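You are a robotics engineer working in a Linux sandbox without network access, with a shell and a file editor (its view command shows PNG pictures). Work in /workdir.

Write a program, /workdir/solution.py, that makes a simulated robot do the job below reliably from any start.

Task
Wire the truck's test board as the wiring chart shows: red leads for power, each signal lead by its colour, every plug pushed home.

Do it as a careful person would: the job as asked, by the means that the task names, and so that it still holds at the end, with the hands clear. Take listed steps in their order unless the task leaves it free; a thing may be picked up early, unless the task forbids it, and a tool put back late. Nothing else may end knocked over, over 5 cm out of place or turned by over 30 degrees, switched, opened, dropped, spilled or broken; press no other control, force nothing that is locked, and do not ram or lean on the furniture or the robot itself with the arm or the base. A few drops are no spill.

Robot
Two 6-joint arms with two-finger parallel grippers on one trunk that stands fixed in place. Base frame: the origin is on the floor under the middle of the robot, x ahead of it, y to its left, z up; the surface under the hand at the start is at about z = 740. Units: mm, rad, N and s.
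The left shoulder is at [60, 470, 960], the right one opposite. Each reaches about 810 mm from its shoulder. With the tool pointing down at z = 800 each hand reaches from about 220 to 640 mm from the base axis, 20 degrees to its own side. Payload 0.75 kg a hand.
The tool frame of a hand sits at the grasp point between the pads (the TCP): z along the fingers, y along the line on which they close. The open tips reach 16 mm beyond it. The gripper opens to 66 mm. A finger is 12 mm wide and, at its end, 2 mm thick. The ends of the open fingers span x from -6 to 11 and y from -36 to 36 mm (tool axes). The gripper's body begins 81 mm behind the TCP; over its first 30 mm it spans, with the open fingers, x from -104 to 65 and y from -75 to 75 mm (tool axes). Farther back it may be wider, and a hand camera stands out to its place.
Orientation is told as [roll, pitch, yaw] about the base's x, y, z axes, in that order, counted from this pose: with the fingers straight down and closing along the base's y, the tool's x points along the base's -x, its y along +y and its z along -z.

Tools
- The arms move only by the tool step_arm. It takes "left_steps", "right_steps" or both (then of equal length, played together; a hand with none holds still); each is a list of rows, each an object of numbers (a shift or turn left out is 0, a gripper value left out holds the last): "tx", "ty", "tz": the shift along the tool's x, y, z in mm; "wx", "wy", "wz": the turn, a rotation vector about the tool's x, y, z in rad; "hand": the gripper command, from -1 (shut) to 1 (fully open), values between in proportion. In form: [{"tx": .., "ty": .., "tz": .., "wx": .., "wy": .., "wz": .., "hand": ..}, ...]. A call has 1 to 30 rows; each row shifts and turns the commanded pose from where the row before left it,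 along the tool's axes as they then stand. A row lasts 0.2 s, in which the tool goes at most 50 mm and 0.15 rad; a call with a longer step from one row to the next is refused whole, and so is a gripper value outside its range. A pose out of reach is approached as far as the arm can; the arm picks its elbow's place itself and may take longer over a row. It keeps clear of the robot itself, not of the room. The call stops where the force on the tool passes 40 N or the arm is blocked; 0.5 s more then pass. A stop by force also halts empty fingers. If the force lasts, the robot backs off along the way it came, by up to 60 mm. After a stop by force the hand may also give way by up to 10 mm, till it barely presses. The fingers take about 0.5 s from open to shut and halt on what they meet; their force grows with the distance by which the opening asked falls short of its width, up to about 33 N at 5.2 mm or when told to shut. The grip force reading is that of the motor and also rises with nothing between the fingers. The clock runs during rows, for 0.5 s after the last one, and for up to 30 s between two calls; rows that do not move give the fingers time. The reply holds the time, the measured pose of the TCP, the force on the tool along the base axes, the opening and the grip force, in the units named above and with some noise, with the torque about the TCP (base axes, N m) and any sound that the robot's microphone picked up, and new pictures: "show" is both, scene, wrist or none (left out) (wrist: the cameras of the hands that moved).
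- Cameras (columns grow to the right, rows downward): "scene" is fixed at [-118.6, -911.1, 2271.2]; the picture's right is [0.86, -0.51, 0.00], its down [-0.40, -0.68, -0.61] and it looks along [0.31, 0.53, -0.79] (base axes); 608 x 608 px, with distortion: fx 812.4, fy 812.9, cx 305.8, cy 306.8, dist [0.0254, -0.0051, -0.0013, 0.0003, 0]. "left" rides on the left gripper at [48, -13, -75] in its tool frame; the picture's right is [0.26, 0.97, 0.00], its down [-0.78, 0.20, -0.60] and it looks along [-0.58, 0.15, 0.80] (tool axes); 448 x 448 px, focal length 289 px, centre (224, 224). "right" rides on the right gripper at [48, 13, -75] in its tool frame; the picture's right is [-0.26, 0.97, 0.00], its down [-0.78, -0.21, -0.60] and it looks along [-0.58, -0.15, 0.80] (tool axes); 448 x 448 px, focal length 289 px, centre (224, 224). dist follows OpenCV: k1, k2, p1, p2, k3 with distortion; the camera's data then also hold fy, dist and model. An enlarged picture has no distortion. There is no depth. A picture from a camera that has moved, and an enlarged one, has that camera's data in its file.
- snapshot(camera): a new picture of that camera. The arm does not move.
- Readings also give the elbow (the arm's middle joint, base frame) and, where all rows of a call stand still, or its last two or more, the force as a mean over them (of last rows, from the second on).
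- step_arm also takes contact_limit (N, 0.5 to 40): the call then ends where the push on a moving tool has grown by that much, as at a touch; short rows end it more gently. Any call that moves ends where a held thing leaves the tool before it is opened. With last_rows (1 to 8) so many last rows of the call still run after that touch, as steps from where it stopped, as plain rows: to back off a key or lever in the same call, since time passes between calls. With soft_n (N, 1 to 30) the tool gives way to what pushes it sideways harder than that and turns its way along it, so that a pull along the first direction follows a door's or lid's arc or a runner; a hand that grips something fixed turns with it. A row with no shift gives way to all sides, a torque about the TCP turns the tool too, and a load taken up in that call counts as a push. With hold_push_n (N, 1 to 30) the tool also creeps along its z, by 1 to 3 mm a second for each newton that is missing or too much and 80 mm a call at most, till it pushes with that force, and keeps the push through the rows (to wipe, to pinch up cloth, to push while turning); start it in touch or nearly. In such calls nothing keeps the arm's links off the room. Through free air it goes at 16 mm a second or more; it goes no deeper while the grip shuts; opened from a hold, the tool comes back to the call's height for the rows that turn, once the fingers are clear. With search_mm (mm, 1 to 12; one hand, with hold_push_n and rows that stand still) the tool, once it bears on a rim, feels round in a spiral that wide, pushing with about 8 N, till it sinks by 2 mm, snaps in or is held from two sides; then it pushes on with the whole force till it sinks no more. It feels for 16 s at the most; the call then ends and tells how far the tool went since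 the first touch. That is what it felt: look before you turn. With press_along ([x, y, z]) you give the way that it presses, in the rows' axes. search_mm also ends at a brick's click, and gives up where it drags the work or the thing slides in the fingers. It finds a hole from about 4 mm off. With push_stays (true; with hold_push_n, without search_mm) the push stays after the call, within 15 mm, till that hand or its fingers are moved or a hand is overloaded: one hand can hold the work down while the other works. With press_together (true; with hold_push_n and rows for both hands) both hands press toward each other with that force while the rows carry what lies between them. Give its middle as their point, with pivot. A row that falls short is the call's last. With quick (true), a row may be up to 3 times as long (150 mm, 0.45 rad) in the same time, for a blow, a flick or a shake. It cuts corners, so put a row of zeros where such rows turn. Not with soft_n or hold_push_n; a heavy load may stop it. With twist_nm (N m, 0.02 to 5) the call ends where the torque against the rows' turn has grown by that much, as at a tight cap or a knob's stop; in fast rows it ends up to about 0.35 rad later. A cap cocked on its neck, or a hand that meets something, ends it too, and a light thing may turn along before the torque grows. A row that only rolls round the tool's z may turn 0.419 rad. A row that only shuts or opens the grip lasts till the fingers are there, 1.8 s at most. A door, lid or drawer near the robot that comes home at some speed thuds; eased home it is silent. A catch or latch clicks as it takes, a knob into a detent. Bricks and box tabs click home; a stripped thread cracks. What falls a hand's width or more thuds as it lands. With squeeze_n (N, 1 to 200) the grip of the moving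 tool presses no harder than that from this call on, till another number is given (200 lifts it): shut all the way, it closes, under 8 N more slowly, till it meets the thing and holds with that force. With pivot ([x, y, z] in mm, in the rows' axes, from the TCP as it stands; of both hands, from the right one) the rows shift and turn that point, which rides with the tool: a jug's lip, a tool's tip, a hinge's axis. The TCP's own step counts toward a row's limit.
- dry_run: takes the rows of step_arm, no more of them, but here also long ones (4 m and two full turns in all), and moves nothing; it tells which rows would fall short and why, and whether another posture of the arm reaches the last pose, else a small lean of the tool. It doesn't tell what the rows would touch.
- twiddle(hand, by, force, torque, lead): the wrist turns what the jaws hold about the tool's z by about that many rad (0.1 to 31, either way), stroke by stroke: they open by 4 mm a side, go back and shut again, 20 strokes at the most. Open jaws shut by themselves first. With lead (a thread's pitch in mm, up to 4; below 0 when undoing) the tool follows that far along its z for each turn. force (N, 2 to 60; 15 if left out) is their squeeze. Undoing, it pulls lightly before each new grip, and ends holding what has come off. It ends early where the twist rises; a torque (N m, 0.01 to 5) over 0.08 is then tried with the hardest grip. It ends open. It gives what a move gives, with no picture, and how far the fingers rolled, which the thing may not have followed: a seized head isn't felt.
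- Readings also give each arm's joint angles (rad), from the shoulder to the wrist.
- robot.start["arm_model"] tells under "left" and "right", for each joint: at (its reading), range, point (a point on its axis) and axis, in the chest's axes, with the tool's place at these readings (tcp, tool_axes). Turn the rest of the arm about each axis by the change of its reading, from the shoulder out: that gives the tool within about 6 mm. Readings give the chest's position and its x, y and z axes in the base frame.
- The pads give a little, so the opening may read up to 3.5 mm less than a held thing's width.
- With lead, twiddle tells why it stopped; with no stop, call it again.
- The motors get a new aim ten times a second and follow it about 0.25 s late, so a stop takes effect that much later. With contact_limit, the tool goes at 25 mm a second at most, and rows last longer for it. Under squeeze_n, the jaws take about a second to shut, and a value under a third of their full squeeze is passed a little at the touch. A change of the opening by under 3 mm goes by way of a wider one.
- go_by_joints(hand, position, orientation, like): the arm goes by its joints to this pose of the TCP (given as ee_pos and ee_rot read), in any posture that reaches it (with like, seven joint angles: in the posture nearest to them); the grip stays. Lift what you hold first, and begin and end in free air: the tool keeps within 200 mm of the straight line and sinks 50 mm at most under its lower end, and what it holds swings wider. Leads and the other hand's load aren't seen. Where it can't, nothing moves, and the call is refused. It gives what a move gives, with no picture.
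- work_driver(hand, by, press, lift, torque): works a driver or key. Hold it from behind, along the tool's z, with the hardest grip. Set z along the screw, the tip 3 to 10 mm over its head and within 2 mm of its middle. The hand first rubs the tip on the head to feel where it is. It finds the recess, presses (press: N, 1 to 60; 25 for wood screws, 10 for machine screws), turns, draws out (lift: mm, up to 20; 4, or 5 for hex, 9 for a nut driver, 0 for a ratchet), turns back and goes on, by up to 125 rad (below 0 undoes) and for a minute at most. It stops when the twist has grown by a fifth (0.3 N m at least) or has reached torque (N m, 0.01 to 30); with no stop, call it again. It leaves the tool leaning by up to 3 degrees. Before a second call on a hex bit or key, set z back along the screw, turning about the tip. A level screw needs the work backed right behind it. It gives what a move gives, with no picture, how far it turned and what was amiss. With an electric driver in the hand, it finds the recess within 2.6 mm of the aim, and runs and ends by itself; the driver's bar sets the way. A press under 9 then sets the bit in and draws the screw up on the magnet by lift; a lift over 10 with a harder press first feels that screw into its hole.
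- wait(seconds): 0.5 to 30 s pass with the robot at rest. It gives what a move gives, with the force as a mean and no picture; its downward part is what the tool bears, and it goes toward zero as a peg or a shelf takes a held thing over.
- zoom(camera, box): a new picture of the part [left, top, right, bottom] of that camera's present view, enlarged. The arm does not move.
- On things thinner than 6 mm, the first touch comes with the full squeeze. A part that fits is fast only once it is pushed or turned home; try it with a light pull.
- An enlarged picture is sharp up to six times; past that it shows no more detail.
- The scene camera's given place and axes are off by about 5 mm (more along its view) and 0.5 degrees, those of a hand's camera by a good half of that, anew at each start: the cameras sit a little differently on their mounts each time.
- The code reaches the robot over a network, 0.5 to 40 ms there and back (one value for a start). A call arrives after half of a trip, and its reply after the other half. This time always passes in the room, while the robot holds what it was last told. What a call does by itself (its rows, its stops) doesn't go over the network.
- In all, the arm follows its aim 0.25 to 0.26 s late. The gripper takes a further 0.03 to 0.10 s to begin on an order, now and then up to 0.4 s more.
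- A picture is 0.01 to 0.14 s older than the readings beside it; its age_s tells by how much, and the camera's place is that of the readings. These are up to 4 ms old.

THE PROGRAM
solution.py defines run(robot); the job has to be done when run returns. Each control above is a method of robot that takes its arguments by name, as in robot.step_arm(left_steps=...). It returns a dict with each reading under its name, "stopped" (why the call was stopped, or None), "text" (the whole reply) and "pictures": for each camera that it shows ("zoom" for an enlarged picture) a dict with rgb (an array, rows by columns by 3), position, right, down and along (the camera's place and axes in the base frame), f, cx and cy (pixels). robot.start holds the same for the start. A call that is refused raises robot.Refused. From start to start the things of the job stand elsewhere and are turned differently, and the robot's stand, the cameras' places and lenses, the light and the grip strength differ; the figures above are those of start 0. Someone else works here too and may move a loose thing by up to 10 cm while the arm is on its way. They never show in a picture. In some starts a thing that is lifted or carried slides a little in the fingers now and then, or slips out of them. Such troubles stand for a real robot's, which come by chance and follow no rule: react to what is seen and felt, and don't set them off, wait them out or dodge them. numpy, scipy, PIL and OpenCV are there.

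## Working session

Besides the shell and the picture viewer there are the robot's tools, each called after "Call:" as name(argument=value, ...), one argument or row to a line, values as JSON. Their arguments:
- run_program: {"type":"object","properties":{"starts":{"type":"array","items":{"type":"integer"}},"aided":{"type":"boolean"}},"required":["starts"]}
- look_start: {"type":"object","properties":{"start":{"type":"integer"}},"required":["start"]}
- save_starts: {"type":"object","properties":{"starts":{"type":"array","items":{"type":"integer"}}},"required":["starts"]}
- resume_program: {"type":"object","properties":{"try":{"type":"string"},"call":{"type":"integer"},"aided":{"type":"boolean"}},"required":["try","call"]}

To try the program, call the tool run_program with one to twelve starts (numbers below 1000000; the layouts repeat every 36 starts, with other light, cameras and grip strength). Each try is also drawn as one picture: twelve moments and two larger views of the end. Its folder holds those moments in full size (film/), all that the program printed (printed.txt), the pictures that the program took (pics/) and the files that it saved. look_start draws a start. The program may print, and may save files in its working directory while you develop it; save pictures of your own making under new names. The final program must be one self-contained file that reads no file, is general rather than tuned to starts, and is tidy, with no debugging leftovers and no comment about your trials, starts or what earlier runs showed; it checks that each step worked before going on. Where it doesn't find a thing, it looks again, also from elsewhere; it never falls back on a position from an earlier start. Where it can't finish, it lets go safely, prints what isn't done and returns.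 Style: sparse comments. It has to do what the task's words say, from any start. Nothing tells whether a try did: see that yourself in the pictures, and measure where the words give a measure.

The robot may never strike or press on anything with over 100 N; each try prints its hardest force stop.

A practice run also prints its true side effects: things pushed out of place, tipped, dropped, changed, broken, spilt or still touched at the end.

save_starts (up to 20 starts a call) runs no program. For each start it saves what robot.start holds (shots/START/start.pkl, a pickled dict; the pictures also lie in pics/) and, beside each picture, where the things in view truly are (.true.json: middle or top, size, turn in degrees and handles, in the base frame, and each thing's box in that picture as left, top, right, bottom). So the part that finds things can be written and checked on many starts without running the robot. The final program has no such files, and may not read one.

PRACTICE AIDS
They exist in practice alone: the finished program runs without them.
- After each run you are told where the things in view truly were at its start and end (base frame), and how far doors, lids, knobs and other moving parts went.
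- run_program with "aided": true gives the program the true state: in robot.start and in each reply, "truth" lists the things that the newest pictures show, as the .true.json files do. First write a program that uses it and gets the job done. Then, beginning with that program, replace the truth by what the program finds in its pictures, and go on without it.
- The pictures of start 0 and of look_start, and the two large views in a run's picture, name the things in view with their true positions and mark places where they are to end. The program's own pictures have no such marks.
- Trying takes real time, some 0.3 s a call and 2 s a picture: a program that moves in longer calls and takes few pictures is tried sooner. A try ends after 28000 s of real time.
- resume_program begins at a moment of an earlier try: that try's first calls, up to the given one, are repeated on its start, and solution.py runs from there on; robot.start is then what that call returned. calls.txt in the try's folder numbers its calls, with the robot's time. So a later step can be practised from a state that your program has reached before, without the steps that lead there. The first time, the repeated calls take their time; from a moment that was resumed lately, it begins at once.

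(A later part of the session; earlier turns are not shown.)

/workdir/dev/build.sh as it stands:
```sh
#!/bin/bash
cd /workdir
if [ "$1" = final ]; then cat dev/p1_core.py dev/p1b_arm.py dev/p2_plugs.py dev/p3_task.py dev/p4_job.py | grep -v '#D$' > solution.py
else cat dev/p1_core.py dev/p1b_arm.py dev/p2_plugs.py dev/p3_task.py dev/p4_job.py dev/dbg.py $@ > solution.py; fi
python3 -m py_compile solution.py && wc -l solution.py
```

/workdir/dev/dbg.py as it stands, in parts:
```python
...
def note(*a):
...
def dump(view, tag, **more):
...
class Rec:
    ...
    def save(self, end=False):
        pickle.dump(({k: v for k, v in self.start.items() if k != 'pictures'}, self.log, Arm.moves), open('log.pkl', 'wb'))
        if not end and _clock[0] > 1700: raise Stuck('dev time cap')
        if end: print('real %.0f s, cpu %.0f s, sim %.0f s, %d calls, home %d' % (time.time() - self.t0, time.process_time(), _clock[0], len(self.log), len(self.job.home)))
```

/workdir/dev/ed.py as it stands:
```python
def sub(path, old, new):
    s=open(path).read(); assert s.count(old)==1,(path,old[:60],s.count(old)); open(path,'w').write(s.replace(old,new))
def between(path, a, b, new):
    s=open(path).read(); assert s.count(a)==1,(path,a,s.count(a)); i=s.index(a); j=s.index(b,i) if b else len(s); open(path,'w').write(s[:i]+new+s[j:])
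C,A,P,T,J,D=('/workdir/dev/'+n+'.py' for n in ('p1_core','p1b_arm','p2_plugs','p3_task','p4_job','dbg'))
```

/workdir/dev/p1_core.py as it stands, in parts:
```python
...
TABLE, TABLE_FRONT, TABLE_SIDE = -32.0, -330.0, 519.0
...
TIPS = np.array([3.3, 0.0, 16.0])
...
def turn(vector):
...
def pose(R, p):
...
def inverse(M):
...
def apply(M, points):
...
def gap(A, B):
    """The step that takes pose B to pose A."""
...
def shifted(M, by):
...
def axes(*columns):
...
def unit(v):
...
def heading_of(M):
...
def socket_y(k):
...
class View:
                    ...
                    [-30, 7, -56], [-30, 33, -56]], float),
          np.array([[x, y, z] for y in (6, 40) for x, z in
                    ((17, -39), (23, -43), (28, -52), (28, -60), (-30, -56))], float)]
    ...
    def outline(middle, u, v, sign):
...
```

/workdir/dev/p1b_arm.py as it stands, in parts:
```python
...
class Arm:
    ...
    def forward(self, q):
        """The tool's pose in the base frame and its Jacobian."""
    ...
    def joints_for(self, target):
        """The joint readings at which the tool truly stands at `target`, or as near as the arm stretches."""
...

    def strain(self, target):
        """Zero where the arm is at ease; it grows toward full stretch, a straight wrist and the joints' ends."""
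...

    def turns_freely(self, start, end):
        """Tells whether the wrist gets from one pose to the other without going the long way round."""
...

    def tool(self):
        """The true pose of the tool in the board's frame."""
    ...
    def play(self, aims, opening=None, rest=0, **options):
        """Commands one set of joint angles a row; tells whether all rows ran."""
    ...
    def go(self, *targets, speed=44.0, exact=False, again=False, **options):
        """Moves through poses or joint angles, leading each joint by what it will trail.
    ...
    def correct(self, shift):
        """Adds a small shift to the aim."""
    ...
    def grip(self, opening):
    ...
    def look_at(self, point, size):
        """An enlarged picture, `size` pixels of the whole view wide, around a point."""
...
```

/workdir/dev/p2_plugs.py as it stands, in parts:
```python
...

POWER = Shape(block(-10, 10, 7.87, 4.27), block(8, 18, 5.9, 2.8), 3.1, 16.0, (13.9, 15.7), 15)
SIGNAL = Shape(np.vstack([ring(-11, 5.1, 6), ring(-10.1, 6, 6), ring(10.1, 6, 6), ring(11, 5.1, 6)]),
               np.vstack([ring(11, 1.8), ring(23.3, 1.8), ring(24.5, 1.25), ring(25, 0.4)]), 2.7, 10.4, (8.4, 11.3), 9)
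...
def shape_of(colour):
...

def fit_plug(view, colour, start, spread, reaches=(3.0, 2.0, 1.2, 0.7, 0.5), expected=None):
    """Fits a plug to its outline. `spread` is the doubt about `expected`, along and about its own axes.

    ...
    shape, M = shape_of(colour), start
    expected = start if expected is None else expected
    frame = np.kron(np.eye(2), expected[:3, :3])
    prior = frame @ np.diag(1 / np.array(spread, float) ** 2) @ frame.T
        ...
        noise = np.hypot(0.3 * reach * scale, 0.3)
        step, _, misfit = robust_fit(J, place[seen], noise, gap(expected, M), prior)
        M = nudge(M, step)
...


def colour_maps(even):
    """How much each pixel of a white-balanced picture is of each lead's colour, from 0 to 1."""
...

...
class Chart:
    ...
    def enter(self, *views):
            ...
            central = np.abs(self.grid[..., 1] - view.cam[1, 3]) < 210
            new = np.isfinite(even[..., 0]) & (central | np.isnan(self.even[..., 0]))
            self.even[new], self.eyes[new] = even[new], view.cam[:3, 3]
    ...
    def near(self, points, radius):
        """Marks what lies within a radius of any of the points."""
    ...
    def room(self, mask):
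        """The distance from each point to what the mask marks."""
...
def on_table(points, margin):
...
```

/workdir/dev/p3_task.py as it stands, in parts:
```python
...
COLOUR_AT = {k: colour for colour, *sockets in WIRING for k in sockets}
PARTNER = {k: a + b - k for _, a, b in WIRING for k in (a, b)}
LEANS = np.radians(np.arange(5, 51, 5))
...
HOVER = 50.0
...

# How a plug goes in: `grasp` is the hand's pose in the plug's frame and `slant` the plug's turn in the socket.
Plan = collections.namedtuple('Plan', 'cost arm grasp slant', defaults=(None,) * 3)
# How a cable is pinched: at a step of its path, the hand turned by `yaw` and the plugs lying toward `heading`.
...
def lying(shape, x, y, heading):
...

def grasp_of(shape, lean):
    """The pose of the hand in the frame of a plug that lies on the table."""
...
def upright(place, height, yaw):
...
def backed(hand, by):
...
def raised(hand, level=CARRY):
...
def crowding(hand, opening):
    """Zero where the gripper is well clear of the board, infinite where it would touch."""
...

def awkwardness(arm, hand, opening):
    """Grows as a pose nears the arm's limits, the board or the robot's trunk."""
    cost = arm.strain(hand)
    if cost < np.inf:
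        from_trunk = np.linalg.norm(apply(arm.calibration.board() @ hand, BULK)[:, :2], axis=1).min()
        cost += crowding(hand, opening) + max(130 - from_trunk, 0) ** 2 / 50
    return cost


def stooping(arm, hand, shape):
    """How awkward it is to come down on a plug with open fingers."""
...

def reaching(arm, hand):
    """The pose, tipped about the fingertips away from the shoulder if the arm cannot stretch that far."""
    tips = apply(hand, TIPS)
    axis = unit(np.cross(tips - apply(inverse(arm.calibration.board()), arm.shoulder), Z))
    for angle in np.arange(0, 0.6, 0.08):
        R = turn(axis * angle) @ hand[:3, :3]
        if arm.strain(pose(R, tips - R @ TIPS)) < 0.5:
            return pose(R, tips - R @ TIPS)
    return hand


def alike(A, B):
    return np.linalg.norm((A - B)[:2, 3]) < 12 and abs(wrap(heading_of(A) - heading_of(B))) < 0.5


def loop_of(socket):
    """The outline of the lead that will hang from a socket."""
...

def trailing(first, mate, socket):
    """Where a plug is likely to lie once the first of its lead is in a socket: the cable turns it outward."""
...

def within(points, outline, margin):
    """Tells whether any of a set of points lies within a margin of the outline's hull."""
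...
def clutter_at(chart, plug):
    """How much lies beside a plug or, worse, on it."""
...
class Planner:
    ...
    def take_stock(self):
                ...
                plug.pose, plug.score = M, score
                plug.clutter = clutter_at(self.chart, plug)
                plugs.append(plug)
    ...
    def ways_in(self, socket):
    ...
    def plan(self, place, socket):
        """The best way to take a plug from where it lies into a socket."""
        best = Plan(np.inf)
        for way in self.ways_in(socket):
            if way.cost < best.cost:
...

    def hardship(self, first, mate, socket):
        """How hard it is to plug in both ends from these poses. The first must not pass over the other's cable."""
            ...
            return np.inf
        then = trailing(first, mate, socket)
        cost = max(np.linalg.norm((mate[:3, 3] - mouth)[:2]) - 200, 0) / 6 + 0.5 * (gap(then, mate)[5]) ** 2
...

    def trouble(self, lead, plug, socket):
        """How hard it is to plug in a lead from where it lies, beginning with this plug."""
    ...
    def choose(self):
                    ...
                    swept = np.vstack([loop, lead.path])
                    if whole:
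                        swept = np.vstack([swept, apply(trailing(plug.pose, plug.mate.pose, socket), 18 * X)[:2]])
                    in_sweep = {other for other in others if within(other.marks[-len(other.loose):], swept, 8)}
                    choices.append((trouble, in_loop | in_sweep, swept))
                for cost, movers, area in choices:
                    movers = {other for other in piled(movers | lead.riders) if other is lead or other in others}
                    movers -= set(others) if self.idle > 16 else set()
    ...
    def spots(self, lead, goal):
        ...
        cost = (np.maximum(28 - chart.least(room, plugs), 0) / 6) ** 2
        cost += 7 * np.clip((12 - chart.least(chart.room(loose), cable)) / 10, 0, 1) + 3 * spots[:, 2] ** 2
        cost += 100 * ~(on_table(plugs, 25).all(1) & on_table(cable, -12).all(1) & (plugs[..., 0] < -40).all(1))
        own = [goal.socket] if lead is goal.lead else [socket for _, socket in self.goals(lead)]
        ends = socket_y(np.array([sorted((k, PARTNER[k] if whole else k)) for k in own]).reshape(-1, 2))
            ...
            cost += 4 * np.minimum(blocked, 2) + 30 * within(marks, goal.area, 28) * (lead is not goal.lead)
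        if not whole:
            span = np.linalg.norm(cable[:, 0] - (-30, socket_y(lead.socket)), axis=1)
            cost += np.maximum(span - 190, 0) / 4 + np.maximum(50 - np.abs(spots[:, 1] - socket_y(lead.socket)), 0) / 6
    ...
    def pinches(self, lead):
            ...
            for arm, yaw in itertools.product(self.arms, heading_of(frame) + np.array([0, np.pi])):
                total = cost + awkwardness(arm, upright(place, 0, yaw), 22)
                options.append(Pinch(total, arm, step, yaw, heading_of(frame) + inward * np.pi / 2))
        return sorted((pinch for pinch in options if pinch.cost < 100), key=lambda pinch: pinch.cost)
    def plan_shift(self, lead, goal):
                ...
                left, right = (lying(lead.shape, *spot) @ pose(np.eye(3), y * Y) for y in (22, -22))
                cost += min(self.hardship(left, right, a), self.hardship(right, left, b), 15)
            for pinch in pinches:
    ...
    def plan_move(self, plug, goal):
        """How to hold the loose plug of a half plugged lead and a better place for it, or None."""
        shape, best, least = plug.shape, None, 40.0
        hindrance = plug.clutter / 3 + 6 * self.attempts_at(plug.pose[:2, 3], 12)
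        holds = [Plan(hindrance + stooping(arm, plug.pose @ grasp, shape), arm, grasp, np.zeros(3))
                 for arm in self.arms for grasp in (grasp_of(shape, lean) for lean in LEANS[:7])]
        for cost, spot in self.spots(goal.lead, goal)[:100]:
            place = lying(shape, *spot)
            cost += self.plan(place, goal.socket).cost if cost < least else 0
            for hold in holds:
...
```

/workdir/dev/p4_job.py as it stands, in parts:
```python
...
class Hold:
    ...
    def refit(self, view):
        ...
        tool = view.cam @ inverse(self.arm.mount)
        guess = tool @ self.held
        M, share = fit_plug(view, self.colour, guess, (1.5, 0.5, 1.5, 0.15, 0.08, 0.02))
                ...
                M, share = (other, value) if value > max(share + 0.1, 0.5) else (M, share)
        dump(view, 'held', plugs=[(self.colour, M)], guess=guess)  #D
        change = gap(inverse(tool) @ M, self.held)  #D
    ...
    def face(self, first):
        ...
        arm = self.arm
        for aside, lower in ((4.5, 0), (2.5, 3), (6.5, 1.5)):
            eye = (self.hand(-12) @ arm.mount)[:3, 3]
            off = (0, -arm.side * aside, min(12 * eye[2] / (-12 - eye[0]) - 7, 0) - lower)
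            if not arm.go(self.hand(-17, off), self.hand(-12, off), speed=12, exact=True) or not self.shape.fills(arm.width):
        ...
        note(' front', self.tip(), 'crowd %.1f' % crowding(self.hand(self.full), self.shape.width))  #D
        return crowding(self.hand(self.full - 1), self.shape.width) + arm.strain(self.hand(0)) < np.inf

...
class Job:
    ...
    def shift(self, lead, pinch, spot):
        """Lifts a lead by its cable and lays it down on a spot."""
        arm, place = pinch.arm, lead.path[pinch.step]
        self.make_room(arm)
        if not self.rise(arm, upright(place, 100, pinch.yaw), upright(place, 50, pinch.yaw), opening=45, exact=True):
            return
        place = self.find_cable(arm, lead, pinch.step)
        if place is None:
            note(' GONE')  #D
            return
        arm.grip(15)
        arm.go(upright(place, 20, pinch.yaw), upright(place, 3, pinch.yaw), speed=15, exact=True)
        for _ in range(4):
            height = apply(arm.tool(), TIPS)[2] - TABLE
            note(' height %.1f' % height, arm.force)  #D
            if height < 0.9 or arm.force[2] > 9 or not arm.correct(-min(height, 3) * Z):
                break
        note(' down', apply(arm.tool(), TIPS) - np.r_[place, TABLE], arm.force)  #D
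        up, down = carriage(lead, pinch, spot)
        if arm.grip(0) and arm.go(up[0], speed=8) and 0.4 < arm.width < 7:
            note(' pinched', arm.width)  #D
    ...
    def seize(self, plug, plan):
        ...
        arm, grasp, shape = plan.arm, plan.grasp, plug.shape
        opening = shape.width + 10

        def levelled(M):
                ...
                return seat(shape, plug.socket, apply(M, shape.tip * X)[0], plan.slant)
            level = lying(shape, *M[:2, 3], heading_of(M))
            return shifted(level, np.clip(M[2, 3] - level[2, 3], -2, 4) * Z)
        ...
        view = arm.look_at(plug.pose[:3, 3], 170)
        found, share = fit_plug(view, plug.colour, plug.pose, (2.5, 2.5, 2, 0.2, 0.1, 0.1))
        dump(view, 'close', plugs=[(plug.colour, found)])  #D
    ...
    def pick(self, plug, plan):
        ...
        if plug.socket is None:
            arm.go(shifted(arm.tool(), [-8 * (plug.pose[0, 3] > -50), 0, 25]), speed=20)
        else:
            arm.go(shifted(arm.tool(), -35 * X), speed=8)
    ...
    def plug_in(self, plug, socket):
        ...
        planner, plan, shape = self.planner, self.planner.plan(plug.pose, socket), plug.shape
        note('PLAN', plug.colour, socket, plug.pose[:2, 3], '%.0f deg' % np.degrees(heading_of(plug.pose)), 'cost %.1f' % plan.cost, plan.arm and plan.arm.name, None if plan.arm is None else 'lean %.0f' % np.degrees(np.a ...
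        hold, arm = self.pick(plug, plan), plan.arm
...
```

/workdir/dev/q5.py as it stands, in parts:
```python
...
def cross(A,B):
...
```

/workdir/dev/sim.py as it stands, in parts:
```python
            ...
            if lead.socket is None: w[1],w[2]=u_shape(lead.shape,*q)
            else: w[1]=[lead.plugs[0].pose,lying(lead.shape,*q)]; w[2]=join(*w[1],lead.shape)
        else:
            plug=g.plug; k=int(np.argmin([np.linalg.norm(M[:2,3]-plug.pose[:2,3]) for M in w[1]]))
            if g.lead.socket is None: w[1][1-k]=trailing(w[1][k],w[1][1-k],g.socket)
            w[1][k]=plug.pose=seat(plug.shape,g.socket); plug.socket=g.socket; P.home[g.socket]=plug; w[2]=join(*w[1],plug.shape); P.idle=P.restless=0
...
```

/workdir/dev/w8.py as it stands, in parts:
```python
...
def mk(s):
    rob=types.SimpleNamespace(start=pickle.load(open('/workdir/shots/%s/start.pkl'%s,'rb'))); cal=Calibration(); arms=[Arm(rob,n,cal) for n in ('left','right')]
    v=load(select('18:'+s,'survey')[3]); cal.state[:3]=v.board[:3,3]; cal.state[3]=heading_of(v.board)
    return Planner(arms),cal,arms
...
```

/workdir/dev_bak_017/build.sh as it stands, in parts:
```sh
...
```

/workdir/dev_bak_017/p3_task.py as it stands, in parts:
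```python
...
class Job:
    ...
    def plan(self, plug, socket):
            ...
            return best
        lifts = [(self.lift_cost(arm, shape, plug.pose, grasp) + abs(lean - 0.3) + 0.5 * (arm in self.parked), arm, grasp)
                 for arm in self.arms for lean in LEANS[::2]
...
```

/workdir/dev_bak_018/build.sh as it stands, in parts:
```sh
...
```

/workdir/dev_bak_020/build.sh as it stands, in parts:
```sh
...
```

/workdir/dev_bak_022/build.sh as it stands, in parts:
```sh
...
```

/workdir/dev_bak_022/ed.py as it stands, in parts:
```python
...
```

```bash
cd /workdir/dev; cat > e30.py <<'E'
from ed import *
sub(C,"for y in (6, 40) for x, z in","for y in (9, 40) for x, z in")
between(A,"    def strain(self, target):","    def turns_freely",'''    def nearness(self, q):
        """By how much the gripper is too near the robot's body (mm); below zero where it is clear."""
        M = self.forward(q)[0]
        x, y, z = apply(M, TIPS)
        fingers = 200 + min(50 * abs(M[0, 1]), 36) + 62 * M[0, 2]
        body = 236 + 14 * (abs(y) > 290) + 30 * max(M[0, 0], 0) + 120 * M[0, 2]
        return max(fingers, body) - x - np.interp(z, (790, 860, 1100), (0, 25, 200))

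    def strain(self, target):
        """Zero where the arm is at ease; it grows toward full stretch, a straight wrist, joints' ends and the body."""
        q = self.joints_for(target)
        level = np.array([q[1], -q[2], abs(q[3]), -q[4], q[4], abs(q[5]), -99])
        easy, limit = np.array([[1.0, -0.75, 1.4, -0.55, 1.9, 2.4, -14], [1.17, -0.42, 2.6, -0.12, 2.12, 2.95, -2]])
        if target[0, 3] + self.calibration.state[0] < 350:
            level[6] = self.nearness(q)
        excess = np.maximum((level - easy) / (limit - easy), 0)
        return 6 * np.sum(excess ** 2) if excess.max() < 1 else np.inf

''')
sub(P,"(13.9, 15.7)","(13.9, 16.0)")
sub(P,"def colour_maps(even):",'''def seek_plug(view, colour, guess, spread, strides):
    """Fits a plug; where the fit is poor, it starts anew from a stride away along and about the plug's axes."""
    M, share = fit_plug(view, colour, guess, spread)
    if share < (0.45 if colour == 'black' else 0.72):
        spread = np.maximum(spread, 0.6 * np.array(strides))
        for step in itertools.product(*[sorted({-stride, 0, stride}) for stride in strides]):
            other, value = fit_plug(view, colour, guess @ pose(turn(step[3:]), step[:3]), spread, (2.5, 1.5, 0.8, 0.5))
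            M, share = (other, value) if value > max(share + 0.1, 0.5) else (M, share)
    return M, share


def colour_maps(even):''')
sub(P,'''def fit_plug(view, colour, start, spread, reaches=(3.0, 2.0, 1.2, 0.7, 0.5), expected=None):
    """Fits a plug to its outline. `spread` is the doubt about `expected`, along and about its own axes.''','''def fit_plug(view, colour, start, spread, reaches=(3.0, 2.0, 1.2, 0.7, 0.5)):
    """Fits a plug to its outline. `spread` is the doubt about `start`, along and about its own axes.''')
sub(P,'''    expected = start if expected is None else expected
    frame = np.kron(np.eye(2), expected[:3, :3])''','''    frame = np.kron(np.eye(2), start[:3, :3])''')
sub(P,"gap(expected, M), prior","gap(start, M), prior")
sub(P,'''            new = np.isfinite(even[..., 0]) & (central | np.isnan(self.even[..., 0]))''','''            shown = cv2.erode(np.uint8(np.isfinite(even[..., 0])), np.ones((5, 5))) > 0
            new = shown & (central | np.isnan(self.even[..., 0]))''')
between(T,"def awkwardness(","def stooping(",'''def awkwardness(arm, hand, opening):
    """Grows as a pose nears the arm's limits or the board."""
    cost = arm.strain(hand)
    return cost + crowding(hand, opening) if cost < np.inf else cost


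''')
between(T,"def reaching(","def alike(",'''def reaching(arm, hand):
    """The pose, tipped about the fingertips if the arm cannot stretch that far or come that near."""
    tips, board = apply(hand, TIPS), arm.calibration.board()
    axis = Y if apply(board, tips)[0] < 275 else unit(np.cross(tips - apply(inverse(board), arm.shoulder), Z))
    best, least = hand, np.inf
    for angle in np.arange(0, 0.6, 0.08):
        R = turn(axis * angle) @ hand[:3, :3]
        strain = arm.strain(pose(R, tips - R @ TIPS))
        if strain < least - 0.3:
            best, least = pose(R, tips - R @ TIPS), strain
        if strain < 0.5:
            break
    return best


''')
between(T,"def trailing(","def within(",'''def sprung(shape, x, y, socket):
    """How far the cable turns a loose plug outward when its mate is in a socket."""
    aside = np.sign(PARTNER[socket] - socket) * (socket_y(socket) - y)
    return np.radians(0.15 * aside - 0.42 * x - 8 if shape is POWER else 0.25 * aside - 0.55 * x - 45)


def trailing(place, socket):
    """Where a loose plug is likely to lie once its mate is in a socket."""
    shape, side, (x, y) = shape_of(COLOUR_AT[socket]), np.sign(PARTNER[socket] - socket), place[:2, 3]
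    heading = -side * max(-side * heading_of(place), sprung(shape, x, y, socket))
    if shape is POWER and x < -45:
        push = max(70 - side * (socket_y(socket) - y), 0) / 2
        x, y = 0.92 * x + push, y - side * push
    return lying(shape, x, y, heading)


def overhang(points, sockets):
    """One for points under the plugs in these sockets or their raised cables, zero for those well clear."""
    apart = np.abs(points[..., 1, None] - socket_y(np.array(list(sockets)))).min(-1, initial=np.inf)
    return np.clip((points[..., 0] + 92) / 20, 0, 1) * np.clip((32 - apart) / 14, 0, 1)


''')
sub(T,"plug.clutter = clutter_at(self.chart, plug)","plug.clutter = clutter_at(self.chart, plug) + 25 * overhang(M[:2, 3], self.home)")
sub(T,'''    def hardship(self''','''    def outlook(self, place, socket):
        """How hard it will be to take a plug into a socket if it lies about so."""
        return sum(min(self.plan(place @ pose(turn(Z * off), 0), socket).cost, 25) for off in (-0.25, 0.25)) / 2

    def hardship(self''')
between(T,"        then = trailing(first, mate, socket)","    def trouble(",'''        then = trailing(mate, socket)
        cost = max(np.linalg.norm((mate[:3, 3] - mouth)[:2]) - 200, 0) / 6 + 0.5 * gap(then, mate)[5] ** 2
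        cost += (max(20 - self.chart.least(self.berth, apply(then, np.array([-8, 8])[:, None] * X)), 0) / 9) ** 2
        cost += 15 * overhang(then[:2, 3], [socket, *self.home])
        cost += self.plan(first, socket).cost if cost < 30 else 0
        return cost + 0.6 * self.outlook(then, PARTNER[socket]) if cost < 30 else cost

''')
sub(T,"trailing(plug.pose, plug.mate.pose, socket)","trailing(plug.mate.pose, socket)")
sub(T,'''        cost += 7 * np.clip((12 - chart.least(chart.room(loose), cable)) / 10, 0, 1) + 3 * spots[:, 2] ** 2
        cost += 100 * ~(on_table(plugs, 25).all(1) & on_table(cable, -12).all(1) & (plugs[..., 0] < -40).all(1))''','''        cost += 7 * np.clip((12 - chart.least(chart.room(loose), cable)) / 10, 0, 1)
        cost += 100 * ~(on_table(plugs, 25).all(1) & on_table(cable, 20).all(1) & (plugs[..., 0] < -40).all(1))
        cost += 12 * overhang(plugs[:, 2:6], self.home).max(1)''')
sub(T,'''        if not whole:
            span =''','''        if whole:
            cost += 3 * spots[:, 2] ** 2
        else:
            outward = np.maximum(sprung(lead.shape, *spots.T[:2], lead.socket), 0)
            cost += 8 * (spots[:, 2] - outward * np.sign(lead.socket - goal.socket)) ** 2
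            span =''')
sub(T,'''                total = cost + awkwardness(arm, upright(place, 0, yaw), 22)
''','''                hand = reaching(arm, upright(place, 0, yaw))
                total = cost + awkwardness(arm, hand, 22) + np.abs(hand[2, :2]) @ (4, 16)
''')
sub(T,"self.hardship(right, left, b), 15)","self.hardship(right, left, b), 20)")
sub(T,'''        shape, best, least = plug.shape, None, 40.0
''','''        shape, best, least = plug.shape, None, 40.0
        if overhang(plug.pose[:2, 3], self.home) > 0.6:
            return None
''')
sub(T,'''self.spots(goal.lead, goal)[:100]:
            place = lying(shape, *spot)
            cost += self.plan(place, goal.socket).cost if cost < least else 0''','''self.spots(goal.lead, goal):
            place = lying(shape, *spot)
            cost += 1.5 * self.outlook(trailing(place, goal.lead.socket), goal.socket) if cost < least else 0''')
between(J,"        guess = tool @ self.held","        dump(view, 'held'",'''        guess = tool @ self.held  #D
        M, share = seek_plug(view, self.colour, tool @ self.held, (1.5, 0.5, 1.5, 0.15, 0.08, 0.02), (5, 0, 4, 0, 0.25, 0))
''')
sub(J,'''        for aside, lower in ((4.5, 0), (2.5, 3), (6.5, 1.5)):
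            eye = (self.hand(-12) @ arm.mount)[:3, 3]
''','''        for more, lower in ((0, 0), (-2, 3), (2, 1.5)):
            eye, aside = (self.hand(-12) @ arm.mount)[:3, 3], 0.4 * abs(arm.mount[1, 3]) - 0.6 + more
''')
sub(J,"return crowding(self.hand(self.full - 1), self.shape.width)","return crowding(self.hand(self.full), self.shape.width)")
between(J,"        arm, place = pinch.arm, lead.path[pinch.step]","        note(' down', apply",'''        arm, place = pinch.arm, lead.path[pinch.step]
        hand = reaching(arm, upright(place, 0, pinch.yaw))
        self.make_room(arm)
        if not self.rise(arm, shifted(hand, 100 * Z), shifted(hand, 50 * Z), opening=45, exact=True):
            return
        place = self.find_cable(arm, lead, pinch.step)
        if place is None:
            note(' GONE')  #D
            return
        hand = shifted(hand, np.r_[place - lead.path[pinch.step], 0])
        arm.grip(15)
        arm.go(shifted(hand, 20 * Z), shifted(hand, (3 + 8 * abs(hand[2, 1])) * Z), speed=15, exact=True)
        for _ in range(5):
            height = apply(arm.tool(), TIPS)[2] - TABLE
            note(' height %.1f' % height, arm.force)  #D
            if height < -0.7 or arm.force[2] > (9 if height > 0.9 else 4) or not arm.correct(-min(height + 1.2, 3) * Z):
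                break
''')
sub(J,"0.4 < arm.width < 7","0.2 < arm.width < 7")
sub(J,"found, share = fit_plug(view, plug.colour, plug.pose, (2.5, 2.5, 2, 0.2, 0.1, 0.1))","found, share = seek_plug(view, plug.colour, plug.pose, (2.5, 2.5, 2, 0.2, 0.1, 0.1), (5, 4, 0, 0, 0, 0))")
sub(J,'''            arm.go(shifted(arm.tool(), [-8 * (plug.pose[0, 3] > -50), 0, 25]), speed=20)
''','''            back = np.minimum(-12 * plug.pose[:2, 0], (-8 if plug.pose[0, 3] > -50 else 12, 12))
            arm.go(*[shifted(arm.tool(), np.r_[back, height]) for height in (5, 25)], speed=15)
''')
E
python3 e30.py && sed -i 's/trailing(w\[1\]\[k\],w\[1\]\[1-k\],g.socket)/trailing(w[1][1-k],g.socket)/; s/else: w\[1\]=\[lead.plugs\[0\].pose,lying(lead.shape,\*q)\]/else: w[1]=[lead.plugs[0].pose,trailing(lying(lead.shape,*q),lead.socket)]/; s/select(.18:.+s,.survey.)/select("22:"+s,"survey")/' sim.py && ./build.sh && (python3 sim.py 2,8,10,5 & python3 sim.py 0,1,3,4 ; wait)
```

```text
1986 solution.py
2 x587 home 20 shifts 9 [ 1.  6. 47.] (20/10 r3) 5 1 3 0 2 4 pur 16 19 gre* 18 15 blu 10 13 17 14 pur* 12 11 yel*[21] 6<8> 8 yel*[18] yel*[18] yel*[18] 7<15> yel*H[34] 9
0 x543 home 20 shifts 8 [ 2.  7. 54.] (20/10 r2) yel 6 8 9<6> 7 pur 16 19 yel 1 5 yel* 3 0 yel* 4 2 gre* 15 18 blu 10 13 14<7> 17 pur* 12 11
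1 x540 home 20 shifts 6 [ 2.  5. 43.] (20/10 r3) 3 0 10 13 yel 2 4 pur 12 11 19 16 18 15 yel* 1 5 yel* blu 8 6 14 17 yel* 7 9
8 x586 home 20 shifts 13 [ 2. 15. 53.] (20/10 r1) 3 0 6<7> 8 pur 16 19 yel 2 4 yel* 5 1 yel*[18] yel*[18] bla 18<9> 15 yel*[19] yel*[19] yel*[19] 7<16> yel*H[24] 9 blu* 17 14 bla* 10 13 pur* 12 11
3 x544 home 20 shifts 11 [ 3. 18. 63.] (20/10 r1) yel 4 2 pur 16 19 yel 0 3 gre* 15 18 pur* 11 12 yel* 5 1 yel blu 6 8 bla 17 14 bla* 13 10 yel* 7 9
10 x538 home 20 shifts 10 [ 3. 14. 64.] (20/10 r5) pur 16 19 yel 0 3 2 4 yel* 1 5 bla gre 12 11 gre* 18 15 bla* 10 13 yel* blu 8 6 17 14 yel* 7 9
4 x533 home 20 shifts 7 [ 2.  5. 49.] (20/10 r0) 6 8 0 3 5 1 blu 7<6> 9 13 10 yel* 2 4 pur* 11 12 ora 19 blu blu 16 18 15 blu* 14 17
5 x586 home 20 shifts 7 [ 2.  6. 53.] (20/10 r3) 6 8 7 9 3 0 yel 5 1 yel* 4 2 blu bla* 13<6> 10<5> pur* 11 12 gre 16 19 15<5> 18 blu* 14 17
```

```bash
cd /workdir/dev; sed -i "s/select('18:'+s/select('22:'+s/" w8.py; cat > w9.py <<'E'
from w8 import *
P,cal,arms=mk(sys.argv[1]); print(cal.state[:4]); P.berth=np.full(P.chart.grid.shape[:2],99,np.float32)
a,b=7,9; hs=np.arange(-4,5)*.3
for x in (-70,-90,-110,-130,-160,-200):
    row=[]
    for y in range(-120,261,30):
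        best=(99,0,0)
        for h in hs:
            l,r=(lying(POWER,x,y,h)@pose(np.eye(3),d*Y) for d in (22,-22))
            best=min(best,(P.hardship(l,r,a),h,a),(P.hardship(r,l,b),h,b))
        row.append('%4.1f/%4.1f/%d'%best)
    print(x,' '.join(row))
print('move'); 
for k in (7,9):
  for x in (-50,-70,-90,-110,-130):
    side=np.sign(PARTNER[k]-k)
    print(k,x,' '.join('%5.1f'%P.outlook(trailing(lying(POWER,x,socket_y(k)-side*L,0),k),PARTNER[k]) for L in range(40,241,20)))
E
python3 w9.py 2; python3 w9.py 8
```

```text
[587.42 -62.64 773.67  -0.  ]
-70 99.0/ 0.0/0 99.0/ 0.0/0 99.0/ 0.0/0 14.4/-0.6/7 11.1/-0.3/7 10.0/-0.3/7 15.4/ 0.0/9 10.4/ 0.3/9 10.6/ 0.3/9 13.6/ 0.6/9 99.0/ 0.0/0 99.0/ 0.0/0 99.0/ 0.0/0
-90 99.0/ 0.0/0 99.0/ 0.0/0 99.0/ 0.0/0 12.3/-0.6/7 10.6/-0.3/7 15.2/-0.3/7 15.2/ 0.0/9 15.1/ 0.3/9 10.3/ 0.3/9 11.8/ 0.6/9 99.0/ 0.0/0 99.0/ 0.0/0 99.0/ 0.0/0
-110 99.0/ 0.0/0 99.0/ 0.0/0 14.9/-0.6/7 11.6/-0.6/7 11.0/-0.3/7 15.2/-0.3/7 15.3/ 0.0/9 15.2/ 0.3/9 11.0/ 0.3/9 11.4/ 0.6/9 13.4/ 0.6/9 99.0/ 0.0/0 99.0/ 0.0/0
-130 99.0/ 0.0/0 99.0/ 0.0/0 14.9/-0.6/7 11.8/-0.3/7 12.1/-0.3/7 15.3/-0.3/7 15.4/ 0.3/9 15.3/ 0.3/9 12.1/ 0.3/9 11.5/ 0.3/9 13.6/ 0.6/9 25.8/ 0.9/9 99.0/ 0.0/0
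-160 99.0/ 0.0/0 20.5/-0.6/7 16.3/-0.6/7 12.8/-0.3/7 15.6/-0.3/7 15.5/-0.3/7 15.5/ 0.3/9 15.5/ 0.3/9 15.6/ 0.3/9 11.9/ 0.3/9 15.4/ 0.6/9 19.2/ 0.6/9 99.0/ 0.0/0
-200 35.6/-0.9/7 25.4/-0.6/7 21.1/-0.6/7 18.0/-0.3/7 18.5/ 0.0/7 15.8/ 0.3/9 15.8/ 0.3/9 15.8/-0.3/7 17.9/ 0.0/9 17.4/ 0.3/9 20.3/ 0.6/9 24.2/ 0.6/9 33.2/ 0.9/9
move
7 -50  25.0  25.0  14.7  13.6  13.0  12.7  12.5  12.5   7.3   4.8   3.2
7 -70  25.0  25.0  25.0  15.1  13.9  13.2  12.8  12.6  12.5   5.8   4.2
7 -90  25.0  25.0  25.0  19.5  15.4  14.1  13.4  12.9  12.6   6.4   4.6
7 -110  25.0  25.0  25.0  25.0  17.4  15.5  14.3  13.5  13.1   6.9   4.7
7 -130  25.0  25.0  25.0  25.0  19.9  17.0  15.2  14.3  13.5   7.2   4.9
9 -50  25.0  25.0  14.4  13.5  12.9  12.6  12.5  12.5   6.8   4.6   3.1
9 -70  25.0  25.0  25.0  14.7  13.7  13.0  12.7  12.5   8.1   5.5   4.0
9 -90  25.0  25.0  25.0  17.2  15.0  13.8  13.3  12.8  12.6   5.9   4.4
9 -110  25.0  25.0  25.0  25.0  16.8  15.1  14.0  13.3  13.0   6.4   4.4
9 -130  25.0  25.0  25.0  25.0  19.0  16.4  14.9  14.0  13.3   6.6   4.5
[585.52 -68.01 771.77  -0.02]
-70 99.0/ 0.0/0 99.0/ 0.0/0 99.0/ 0.0/0 14.9/-0.6/7 11.1/-0.3/7  9.8/-0.3/7 15.3/ 0.3/9 13.3/ 0.0/9 10.8/ 0.3/9 13.3/ 0.6/9 99.0/ 0.0/0 99.0/ 0.0/0 99.0/ 0.0/0
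-90 99.0/ 0.0/0 99.0/ 0.0/0 99.0/ 0.0/0 12.6/-0.6/7 10.4/-0.3/7 13.7/ 0.0/7 15.2/ 0.0/9 15.1/ 0.3/9 10.8/ 0.3/9 11.9/ 0.6/9 99.0/ 0.0/0 99.0/ 0.0/0 99.0/ 0.0/0
-110 99.0/ 0.0/0 99.0/ 0.0/0 15.2/-0.6/7 11.7/-0.6/7 10.6/-0.3/7 15.2/-0.3/7 15.3/ 0.3/9 15.2/ 0.3/9 12.1/ 0.3/9 11.7/ 0.6/9 13.6/ 0.6/9 99.0/ 0.0/0 99.0/ 0.0/0
-130 99.0/ 0.0/0 99.0/ 0.0/0 15.0/-0.6/7 11.5/-0.3/7 11.3/-0.3/7 15.3/-0.3/7 15.3/ 0.3/9 15.3/ 0.3/9 13.1/ 0.3/9 12.1/ 0.6/9 13.8/ 0.6/9 26.1/ 0.9/9 99.0/ 0.0/0
-160 99.0/ 0.0/0 19.7/-0.6/7 16.3/-0.6/7 12.2/-0.3/7 15.6/-0.3/7 15.5/ 0.3/9 15.5/ 0.3/9 15.5/ 0.3/9 15.6/ 0.3/9 12.7/ 0.3/9 15.7/ 0.6/9 22.5/ 0.6/9 99.0/ 0.0/0
-200 36.0/-0.9/7 25.3/-0.6/7 20.8/-0.6/7 17.3/-0.3/7 18.6/ 0.0/7 15.8/ 0.3/9 15.8/ 0.3/9 15.9/-0.3/7 17.9/ 0.0/9 18.2/ 0.3/9 20.8/ 0.6/9 24.6/ 0.6/9 33.4/ 0.9/9
move
7 -50  25.0  25.0  14.5  13.5  12.9  12.6  12.5  12.5   5.4   3.7   2.4
7 -70  25.0  25.0  25.0  14.8  13.7  13.1  12.7  12.5   6.5   4.3   3.2
7 -90  25.0  25.0  25.0  17.0  15.0  13.8  13.2  12.8  12.6   4.7   3.4
7 -110  25.0  25.0  25.0  25.0  16.7  14.9  13.9  13.2  12.9   5.1   3.4
7 -130  25.0  25.0  25.0  25.0  18.5  16.3  14.7  13.9  13.2   5.2   3.7
9 -50  25.0  25.0  14.7  13.7  13.1  12.7  12.5  12.5  12.5   5.8   4.0
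9 -70  25.0  25.0  25.0  15.0  13.9  13.2  12.8  12.6  12.5   7.2   5.2
9 -90  25.0  25.0  25.0  25.0  15.5  14.3  13.5  12.9  12.7   7.9   5.8
9 -110  25.0  25.0  25.0  25.0  17.5  15.7  14.4  13.6  13.2   8.5   5.9
9 -130  25.0  25.0  25.0  25.0  20.5  17.1  15.4  14.5  13.6  13.2   6.0
```

```bash
cd /workdir/dev; cat > x3.py <<'E'
def run(robot):
    cv2.setNumThreads(1)
    robot = Rec(robot); job = Job(robot); robot.job = job
    job.find_board(); job.sweep(); P = job.planner
    for shape, twists in ((POWER, ((0.25, 8), (-0.4, 8), (0.55, 6), (0.4, 4))), (SIGNAL, ((0.3, 8), (-0.5, 5)))):
        cands = sorted([p for p in P.loose if p.shape is shape], key=lambda p: p.clutter)
        used = []
        for twist, li in twists:
            for plug in cands:
                if plug in used or plug.mate in used: continue
                grasp = grasp_of(shape, LEANS[li]); tw = pose(turn(Z * twist), 0)
                cost, arm = min(((stooping(a, plug.pose @ tw @ grasp, shape), a) for a in job.arms), key=lambda o: o[0])
                if cost < 2: break
            else: continue
            used.append(plug); job.make_room(arm)
            hover = backed(plug.pose @ tw @ grasp, HOVER)
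            job.rise(arm, raised(hover, 60), hover, opening=shape.width + 16, exact=True)
            if not job.locate(arm, plug): continue
            lev = lambda M: lying(shape, *M[:2, 3], heading_of(M))
            arm.go(backed(lev(plug.pose) @ tw @ grasp, 17), speed=12, exact=True)
            view = arm.look_at(plug.pose[:3, 3], 170)
            found, share = seek_plug(view, plug.colour, plug.pose, (2.5, 2.5, 2, 0.2, 0.1, 0.1), (5, 4, 0, 0, 0, 0))
            dump(view, 'close', plugs=[(plug.colour, found)])
            arm.go(lev(found) @ tw @ grasp, speed=5)
            held = inverse(arm.tool()) @ found @ tw
            arm.grip(0); w = arm.width; arm.play([], rest=5); w2 = arm.width
            arm.go(shifted(arm.tool(), 20 * Z), speed=10)
            R = inverse(grasp)[:3, :3]
            hold = Hold(Plan(0, arm, grasp, np.zeros(3)), plug, pose(R, held[:3, 3] * [1, 0, 1]))
            s = hold.refit(arm.look_at((arm.tool() @ hold.held)[:3, 3], 190))
            print(plug.colour, twist, li, 'width', w, w2, arm.width, 'share %.2f' % s, gap(hold.held, inverse(grasp)) * [1, 1, 1, 57, 57, 57])
            hold.arm.go(shifted(arm.tool(), -18 * Z), speed=10); job.let_go(arm, 30)
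E
./build.sh dev/x3.py
```

```text
2018 solution.py
```

Call:
run_program(
  starts=[0,3],
)

```text
start 0: the program ran to its end; ended at 114 s after 88 calls; force stops 0; side effects: none; picture: runs/025_start0/film.png
truly, at the start (base frame, mm): red power lead middle [377.0, 409.0, 743.0]; power plug middle [472.0, 414.0, 744.0], turned -100.0 degrees; power plug middle [465.0, 373.0, 744.0], turned -100.0 degrees; red power lead middle [420.0, 231.0, 747.0]; power plug middle [511.0, 257.0, 744.0], turned -91.0 degrees; power plug middle [511.0, 215.0, 744.0], turned -91.0 degrees; red power lead middle [360.0, 258.0, 743.0]; power plug middle [447.0, 218.0, 744.0], turned -127.0 degrees; power plug middle [421.0, 185.0, 744.0], turned -127.0 degrees; red power lead middle [393.0, 137.0, 743.0]; power plug middle [487.0, 153.0, 744.0], turned -93.0 degrees; power plug middle [485.0, 111.0, 744.0], turned -93.0 degrees; red power lead middle [385.0, 54.0, 743.0]; power plug middle [479.0, 66.0, 744.0], turned -95.0 degrees; power plug middle [475.0, 25.0, 744.0], turned -95.0 degrees; black signal lead middle [413.0, -182.0, 742.0]
truly, at the end (base frame, mm): red power lead middle [378.0, 409.0, 743.0]; power plug middle [473.0, 413.0, 744.0], turned -101.0 degrees; power plug middle [465.0, 373.0, 744.0], turned -100.0 degrees; red power lead middle [424.0, 216.0, 747.0]; power plug middle [514.0, 258.0, 744.0], turned -77.0 degrees; power plug middle [511.0, 215.0, 744.0], turned -82.0 degrees; red power lead middle [360.0, 258.0, 743.0]; power plug middle [447.0, 218.0, 744.0], turned -127.0 degrees; power plug middle [421.0, 185.0, 744.0], turned -127.0 degrees; red power lead middle [395.0, 133.0, 743.0]; power plug middle [490.0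, 152.0, 744.0], turned -87.0 degrees; power plug middle [485.0, 111.0, 744.0], turned -93.0 degrees; red power lead middle [385.0, 54.0, 743.0]; power plug middle [479.0, 66.0, 744.0], turned -95.0 degrees; power plug middle [475.0, 25.0, 744.0], turned -95.0 degrees; black signal lead middle [413.0, -182.0, 742.0]
yellow 0.25 8 width 14.8 14.8 14.8 share 0.82 [-0.3  0.2  1.5 -0.8 -0.9  0.6]
yellow 0.55 6 width 22.6 22.6 22.6 share 0.17 [0.8 0.  1.4 0.  0.  0. ]
yellow 0.4 4 width 15.2 15.2 14.8 share 0.90 [-2.6  0.2  0.4 -0.6  1.  -2.3]
green 0.3 8 width 10.4 10.4 10.4 share 0.75 [ 0.9  0.2 -0.6  3.3  0.8 -3.6]
orange -0.5 5 width 10.4 10.4 10.4 share 0.85 [-1.  -0.2 -0.2  8.3 -4.5 -3.3]

start 3: the program ran to its end; ended at 117 s after 89 calls; force stops 0; side effects: none; picture: runs/025_start3/film.png
truly, at the start (base frame, mm): red power lead middle [277.0, 383.0, 743.0]; power plug middle [372.0, 375.0, 744.0], turned -108.0 degrees; power plug middle [359.0, 335.0, 744.0], turned -108.0 degrees; red power lead middle [411.0, 299.0, 743.0]; power plug middle [485.0, 360.0, 744.0], turned -63.0 degrees; power plug middle [503.0, 322.0, 744.0], turned -63.0 degrees; red power lead middle [419.0, 248.0, 743.0]; power plug middle [513.0, 276.0, 744.0], turned -110.0 degrees; power plug middle [498.0, 237.0, 744.0], turned -110.0 degrees; red power lead middle [377.0, 152.0, 743.0]; power plug middle [470.0, 134.0, 744.0], turned -114.0 degrees; power plug middle [453.0, 95.0, 744.0], turned -114.0 degrees; red power lead middle [338.0, 54.0, 743.0]; power plug middle [433.0, 48.0, 744.0], turned -107.0 degrees; power plug middle [421.0, 7.0, 745.0], turned -107.0 degrees; black signal lead middle [290.0, -194.0, 742.0]
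truly, at the end (base frame, mm): red power lead middle [277.0, 383.0, 743.0]; power plug middle [372.0, 375.0, 744.0], turned -108.0 degrees; power plug middle [359.0, 335.0, 744.0], turned -108.0 degrees; red power lead middle [414.0, 301.0, 743.0]; power plug middle [488.0, 365.0, 744.0], turned -60.0 degrees; power plug middle [504.0, 322.0, 744.0], turned -62.0 degrees; red power lead middle [421.0, 238.0, 743.0]; power plug middle [514.0, 277.0, 744.0], turned -98.0 degrees; power plug middle [498.0, 237.0, 744.0], turned -107.0 degrees; red power lead middle [376.0, 147.0, 743.0]; power plug middle [472.0, 133.0, 744.0], turned -107.0 degrees; red power lead middle [339.0, 53.0, 743.0]; power plug middle [425.0, 15.0, 745.0], turned -100.0 degrees; black signal lead middle [290.0, -194.0, 742.0]; black signal plug middle [387.0, -207.0, 745.0], turned -110.0 degrees; black signal plug middle [373.0, -246.0, 745.0], turned -110.0 degrees
yellow 0.25 8 width 14.8 14.8 14.8 share 0.89 [ 1.5  0.1 -0.8 -1.1 -2.2  1.1]
yellow 0.55 6 width 14.8 14.8 14.8 share 0.78 [-5.  -0.1  2.4 -1.3 -4.  -0.6]
yellow 0.4 4 width 14.8 14.8 14.8 share 0.92 [-0.8  0.   0.2 -1.2 -0.2  1. ]
green 0.3 8 width 10.5 10.5 10.5 share 0.76 [-1.1 -0.1  0.7 -0.7 -2.   0. ]
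blue -0.5 5 width 10.5 10.5 10.5 share 0.85 [-2.   0.   0.7  3.1 -0.4 -2.8]
```

```bash
cd /workdir/dev; cat > e31.py <<'E'
from ed import *
sub(T,'''# How a plug goes in: `grasp` is the hand's pose in the plug's frame and `slant` the plug's turn in the socket.
Plan = collections.namedtuple('Plan', 'cost arm grasp slant', defaults=(None,) * 3)''','''# How a plug goes in: `grasp` is the hand's pose in the plug's frame, `slant` the plug's turn in the socket
# and `twist` the angle by which the closing fingers turn it on the table.
Plan = collections.namedtuple('Plan', 'cost arm grasp slant twist', defaults=(None, None, (0, 0, 0), 0))''')
sub(T,"def grasp_of(",'''def twisted(place, angle):
    return place @ pose(turn(Z * angle), 0)


def grasp_of(''')
between(T,"        best = Plan(np.inf)\n","    def outlook",'''        best, shape = Plan(np.inf), shape_of(COLOUR_AT[socket])
        for (extra, twist), way in itertools.product(((0, 0), (1.5, 0.2), (4, 0.38)), self.ways_in(socket)):
            cost, twist = way.cost + extra, -twist * np.sign(heading_of(place))
            if cost < best.cost:
                cost += stooping(way.arm, twisted(place, twist) @ way.grasp, shape)
                cost += 1.5 * sum(k == socket and grasp is way.grasp for k, grasp in self.refusals)
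                best = way._replace(cost=cost, twist=twist) if cost < best.cost else best
        return best

''')
sub(T,"self.plan(place @ pose(turn(Z * off), 0), socket)","self.plan(twisted(place, off), socket)")
sub(T,"arm, grasp, np.zeros(3))","arm, grasp)")
sub(J,"        opening = shape.width + 10\n","        opening = shape.width + 10 + 16 * abs(plan.twist)\n")
sub(J,"level = lying(shape, *M[:2, 3], heading_of(M))","level = lying(shape, *M[:2, 3], heading_of(M) + plan.twist)")
sub(J,"held = inverse(arm.tool()) @ found\n","held = inverse(arm.tool()) @ twisted(found, plan.twist)\n")
sub(J,"'' if plan.slant is None else plan.slant * 57)","np.array(plan.slant) * 57, 'twist %.1f' % plan.twist)")
E
python3 e31.py && ./build.sh && python3 w9.py 2 && (python3 sim.py 2,8,10,5 & python3 sim.py 6,7,9,11 ; wait)
```

```text
1992 solution.py
[587.42 -62.64 773.67  -0.  ]
-70 99.0/ 0.0/0 99.0/ 0.0/0 99.0/ 0.0/0  9.7/-0.6/7  7.1/-0.3/7  8.4/-0.3/7  8.8/ 0.0/9  8.3/ 0.3/9  6.7/ 0.3/9  8.9/ 0.6/9 99.0/ 0.0/0 99.0/ 0.0/0 99.0/ 0.0/0
-90 99.0/ 0.0/0 99.0/ 0.0/0 99.0/ 0.0/0  7.9/-0.6/7  9.4/-0.3/7  8.7/-0.3/7  9.0/ 0.0/9  8.7/ 0.3/9  9.1/ 0.3/9  7.5/ 0.6/9 99.0/ 0.0/0 99.0/ 0.0/0 99.0/ 0.0/0
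-110 99.0/ 0.0/0 99.0/ 0.0/0 10.0/-0.6/7  7.7/-0.6/7  9.1/-0.3/7  9.0/-0.3/7  9.4/ 0.0/9  9.0/ 0.3/9  9.0/ 0.3/9  7.6/ 0.6/9  8.5/ 0.6/9 99.0/ 0.0/0 99.0/ 0.0/0
-130 99.0/ 0.0/0 99.0/ 0.0/0 10.4/-0.6/7  8.1/-0.3/7  9.2/-0.3/7  9.6/-0.3/7 10.2/ 0.0/9  9.6/ 0.3/9  9.2/ 0.3/9  7.8/ 0.3/9  9.2/ 0.6/9 20.6/ 0.9/9 99.0/ 0.0/0
-160 99.0/ 0.0/0 18.5/-0.6/7 12.0/-0.6/7 11.4/-0.3/7 10.0/-0.3/7 11.0/-0.3/7 12.5/-0.3/9 10.9/ 0.0/9  9.9/ 0.3/9 10.5/ 0.3/9 11.0/ 0.6/9 17.0/ 0.6/9 99.0/ 0.0/0
-200 31.3/-0.9/7 20.8/-0.6/7 17.0/-0.6/7 16.7/-0.3/7 13.8/ 0.0/7 13.4/ 0.0/7 15.8/ 0.3/9 13.3/ 0.0/9 13.1/ 0.0/9 16.0/ 0.3/9 16.1/ 0.6/9 19.6/ 0.6/9 28.9/ 0.9/9
move
7 -50  14.2  13.8  13.4  13.3   4.8   3.4   2.6   2.2   2.1   1.7   1.3
7 -70  14.7  14.3  13.7  13.4   7.5   5.2   3.7   2.9   2.4   2.1   1.8
7 -90  15.0  14.7  14.5  13.8  13.4   7.1   5.5   4.0   3.0   2.6   2.2
7 -110  15.8  15.3  14.8  14.6  14.1   9.6   6.8   5.2   4.3   3.1   2.6
7 -130  17.6  16.7  15.7  15.0  14.6  12.3   8.5   6.3   4.9   4.1   3.1
9 -50  14.1  13.7  13.4  13.3   4.4   3.2   2.5   2.2   2.0   1.6   1.3
9 -70  14.7  14.1  13.6  13.3   7.0   4.8   3.5   2.8   2.3   2.1   1.6
9 -90  14.9  14.6  14.3  13.7  13.4   6.6   5.2   3.7   2.8   2.5   2.2
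9 -110  15.6  15.1  14.7  14.5  13.9   8.9   6.3   5.0   3.9   2.9   2.5
9 -130  17.1  16.2  15.4  14.9  14.6  11.0   7.9   5.9   4.7   3.8   2.9
2 x587 home 20 shifts 8 [ 2.  6. 46.] (20/10 r3) 5 1 3 0 2 4 pur 16 19 yel 6 8 gre* 18 15 blu 14 bla 17 10 13 yel* 7<10> yel*H[14] 9 pur* 12 11
6 x537 home 20 shifts 10 [ 2. 11. 58.] (20/10 r5) yel 2 4 3 0 yel* yel 5 1 blu 6 8 ora[13] bla 17 14 gre 15 18 10 13 yel* 7 9 ora* pur 11 12 16 19
8 x586 home 20 shifts 8 [ 2.  6. 51.] (20/10 r1) 3 0 6 8 pur 16 19 yel 2 4 yel* 5 1 yel*[12] 7<10> 9<14> gre* 15 18 blu bla 10 13 17 14 pur* 12<6> 11<6>
7 x533 home 20 shifts 6 [ 2.  5. 49.] (20/10 r2) 3 0 pur 16 19 yel 5 1 6 8 2 4 gre* 15 18 blu 10 13 14 17 yel* 7 9 pur* 12<6> 11<6>
10 x538 home 20 shifts 8 [ 3.  8. 52.] (20/10 r5) pur 16 19 yel 0 3 2 4 yel 1<7> 5 bla gre 12 11 18<6> 15 bla* 10 13 yel* blu 14 17 7 9 8 6
9 x533 home 20 shifts 9 [ 2. 14. 51.] (20/10 r2) 3 0 yel 5 1 2<7> 4 blu 7 9 ora 17 14 gre* 15 18 yel* 6<6> 8 bla* 10 13 pur* pur* 11 12 ora* 16 19
5 x586 home 20 shifts 9 [ 2.  7. 50.] (20/10 r3) 6 8 7 9 3 0 yel 5 1 yel* yel* 4 2 blu bla* 13 10 pur* 11 12 gre 16 19 gre* 15 18 blu* 14 17
11 x535 home 20 shifts 5 [ 3.  4. 47.] (20/10 r2) 8 6 7 9 pur 16 19 yel 0 3 2 4 yel* 5 1 gre blu 10 13 14 17 12 11 18 15
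```

```bash
cd /workdir/dev; sed -i 's/_clock\[0\] > 1700/_clock[0] > 1900/' dbg.py; ./build.sh; df -h /workdir | tail -1; du -sh /workdir/runs
```

```text
1992 solution.py
/dev/vda        252G  7.1G   75G   9% /
5.2G	/workdir/runs
```

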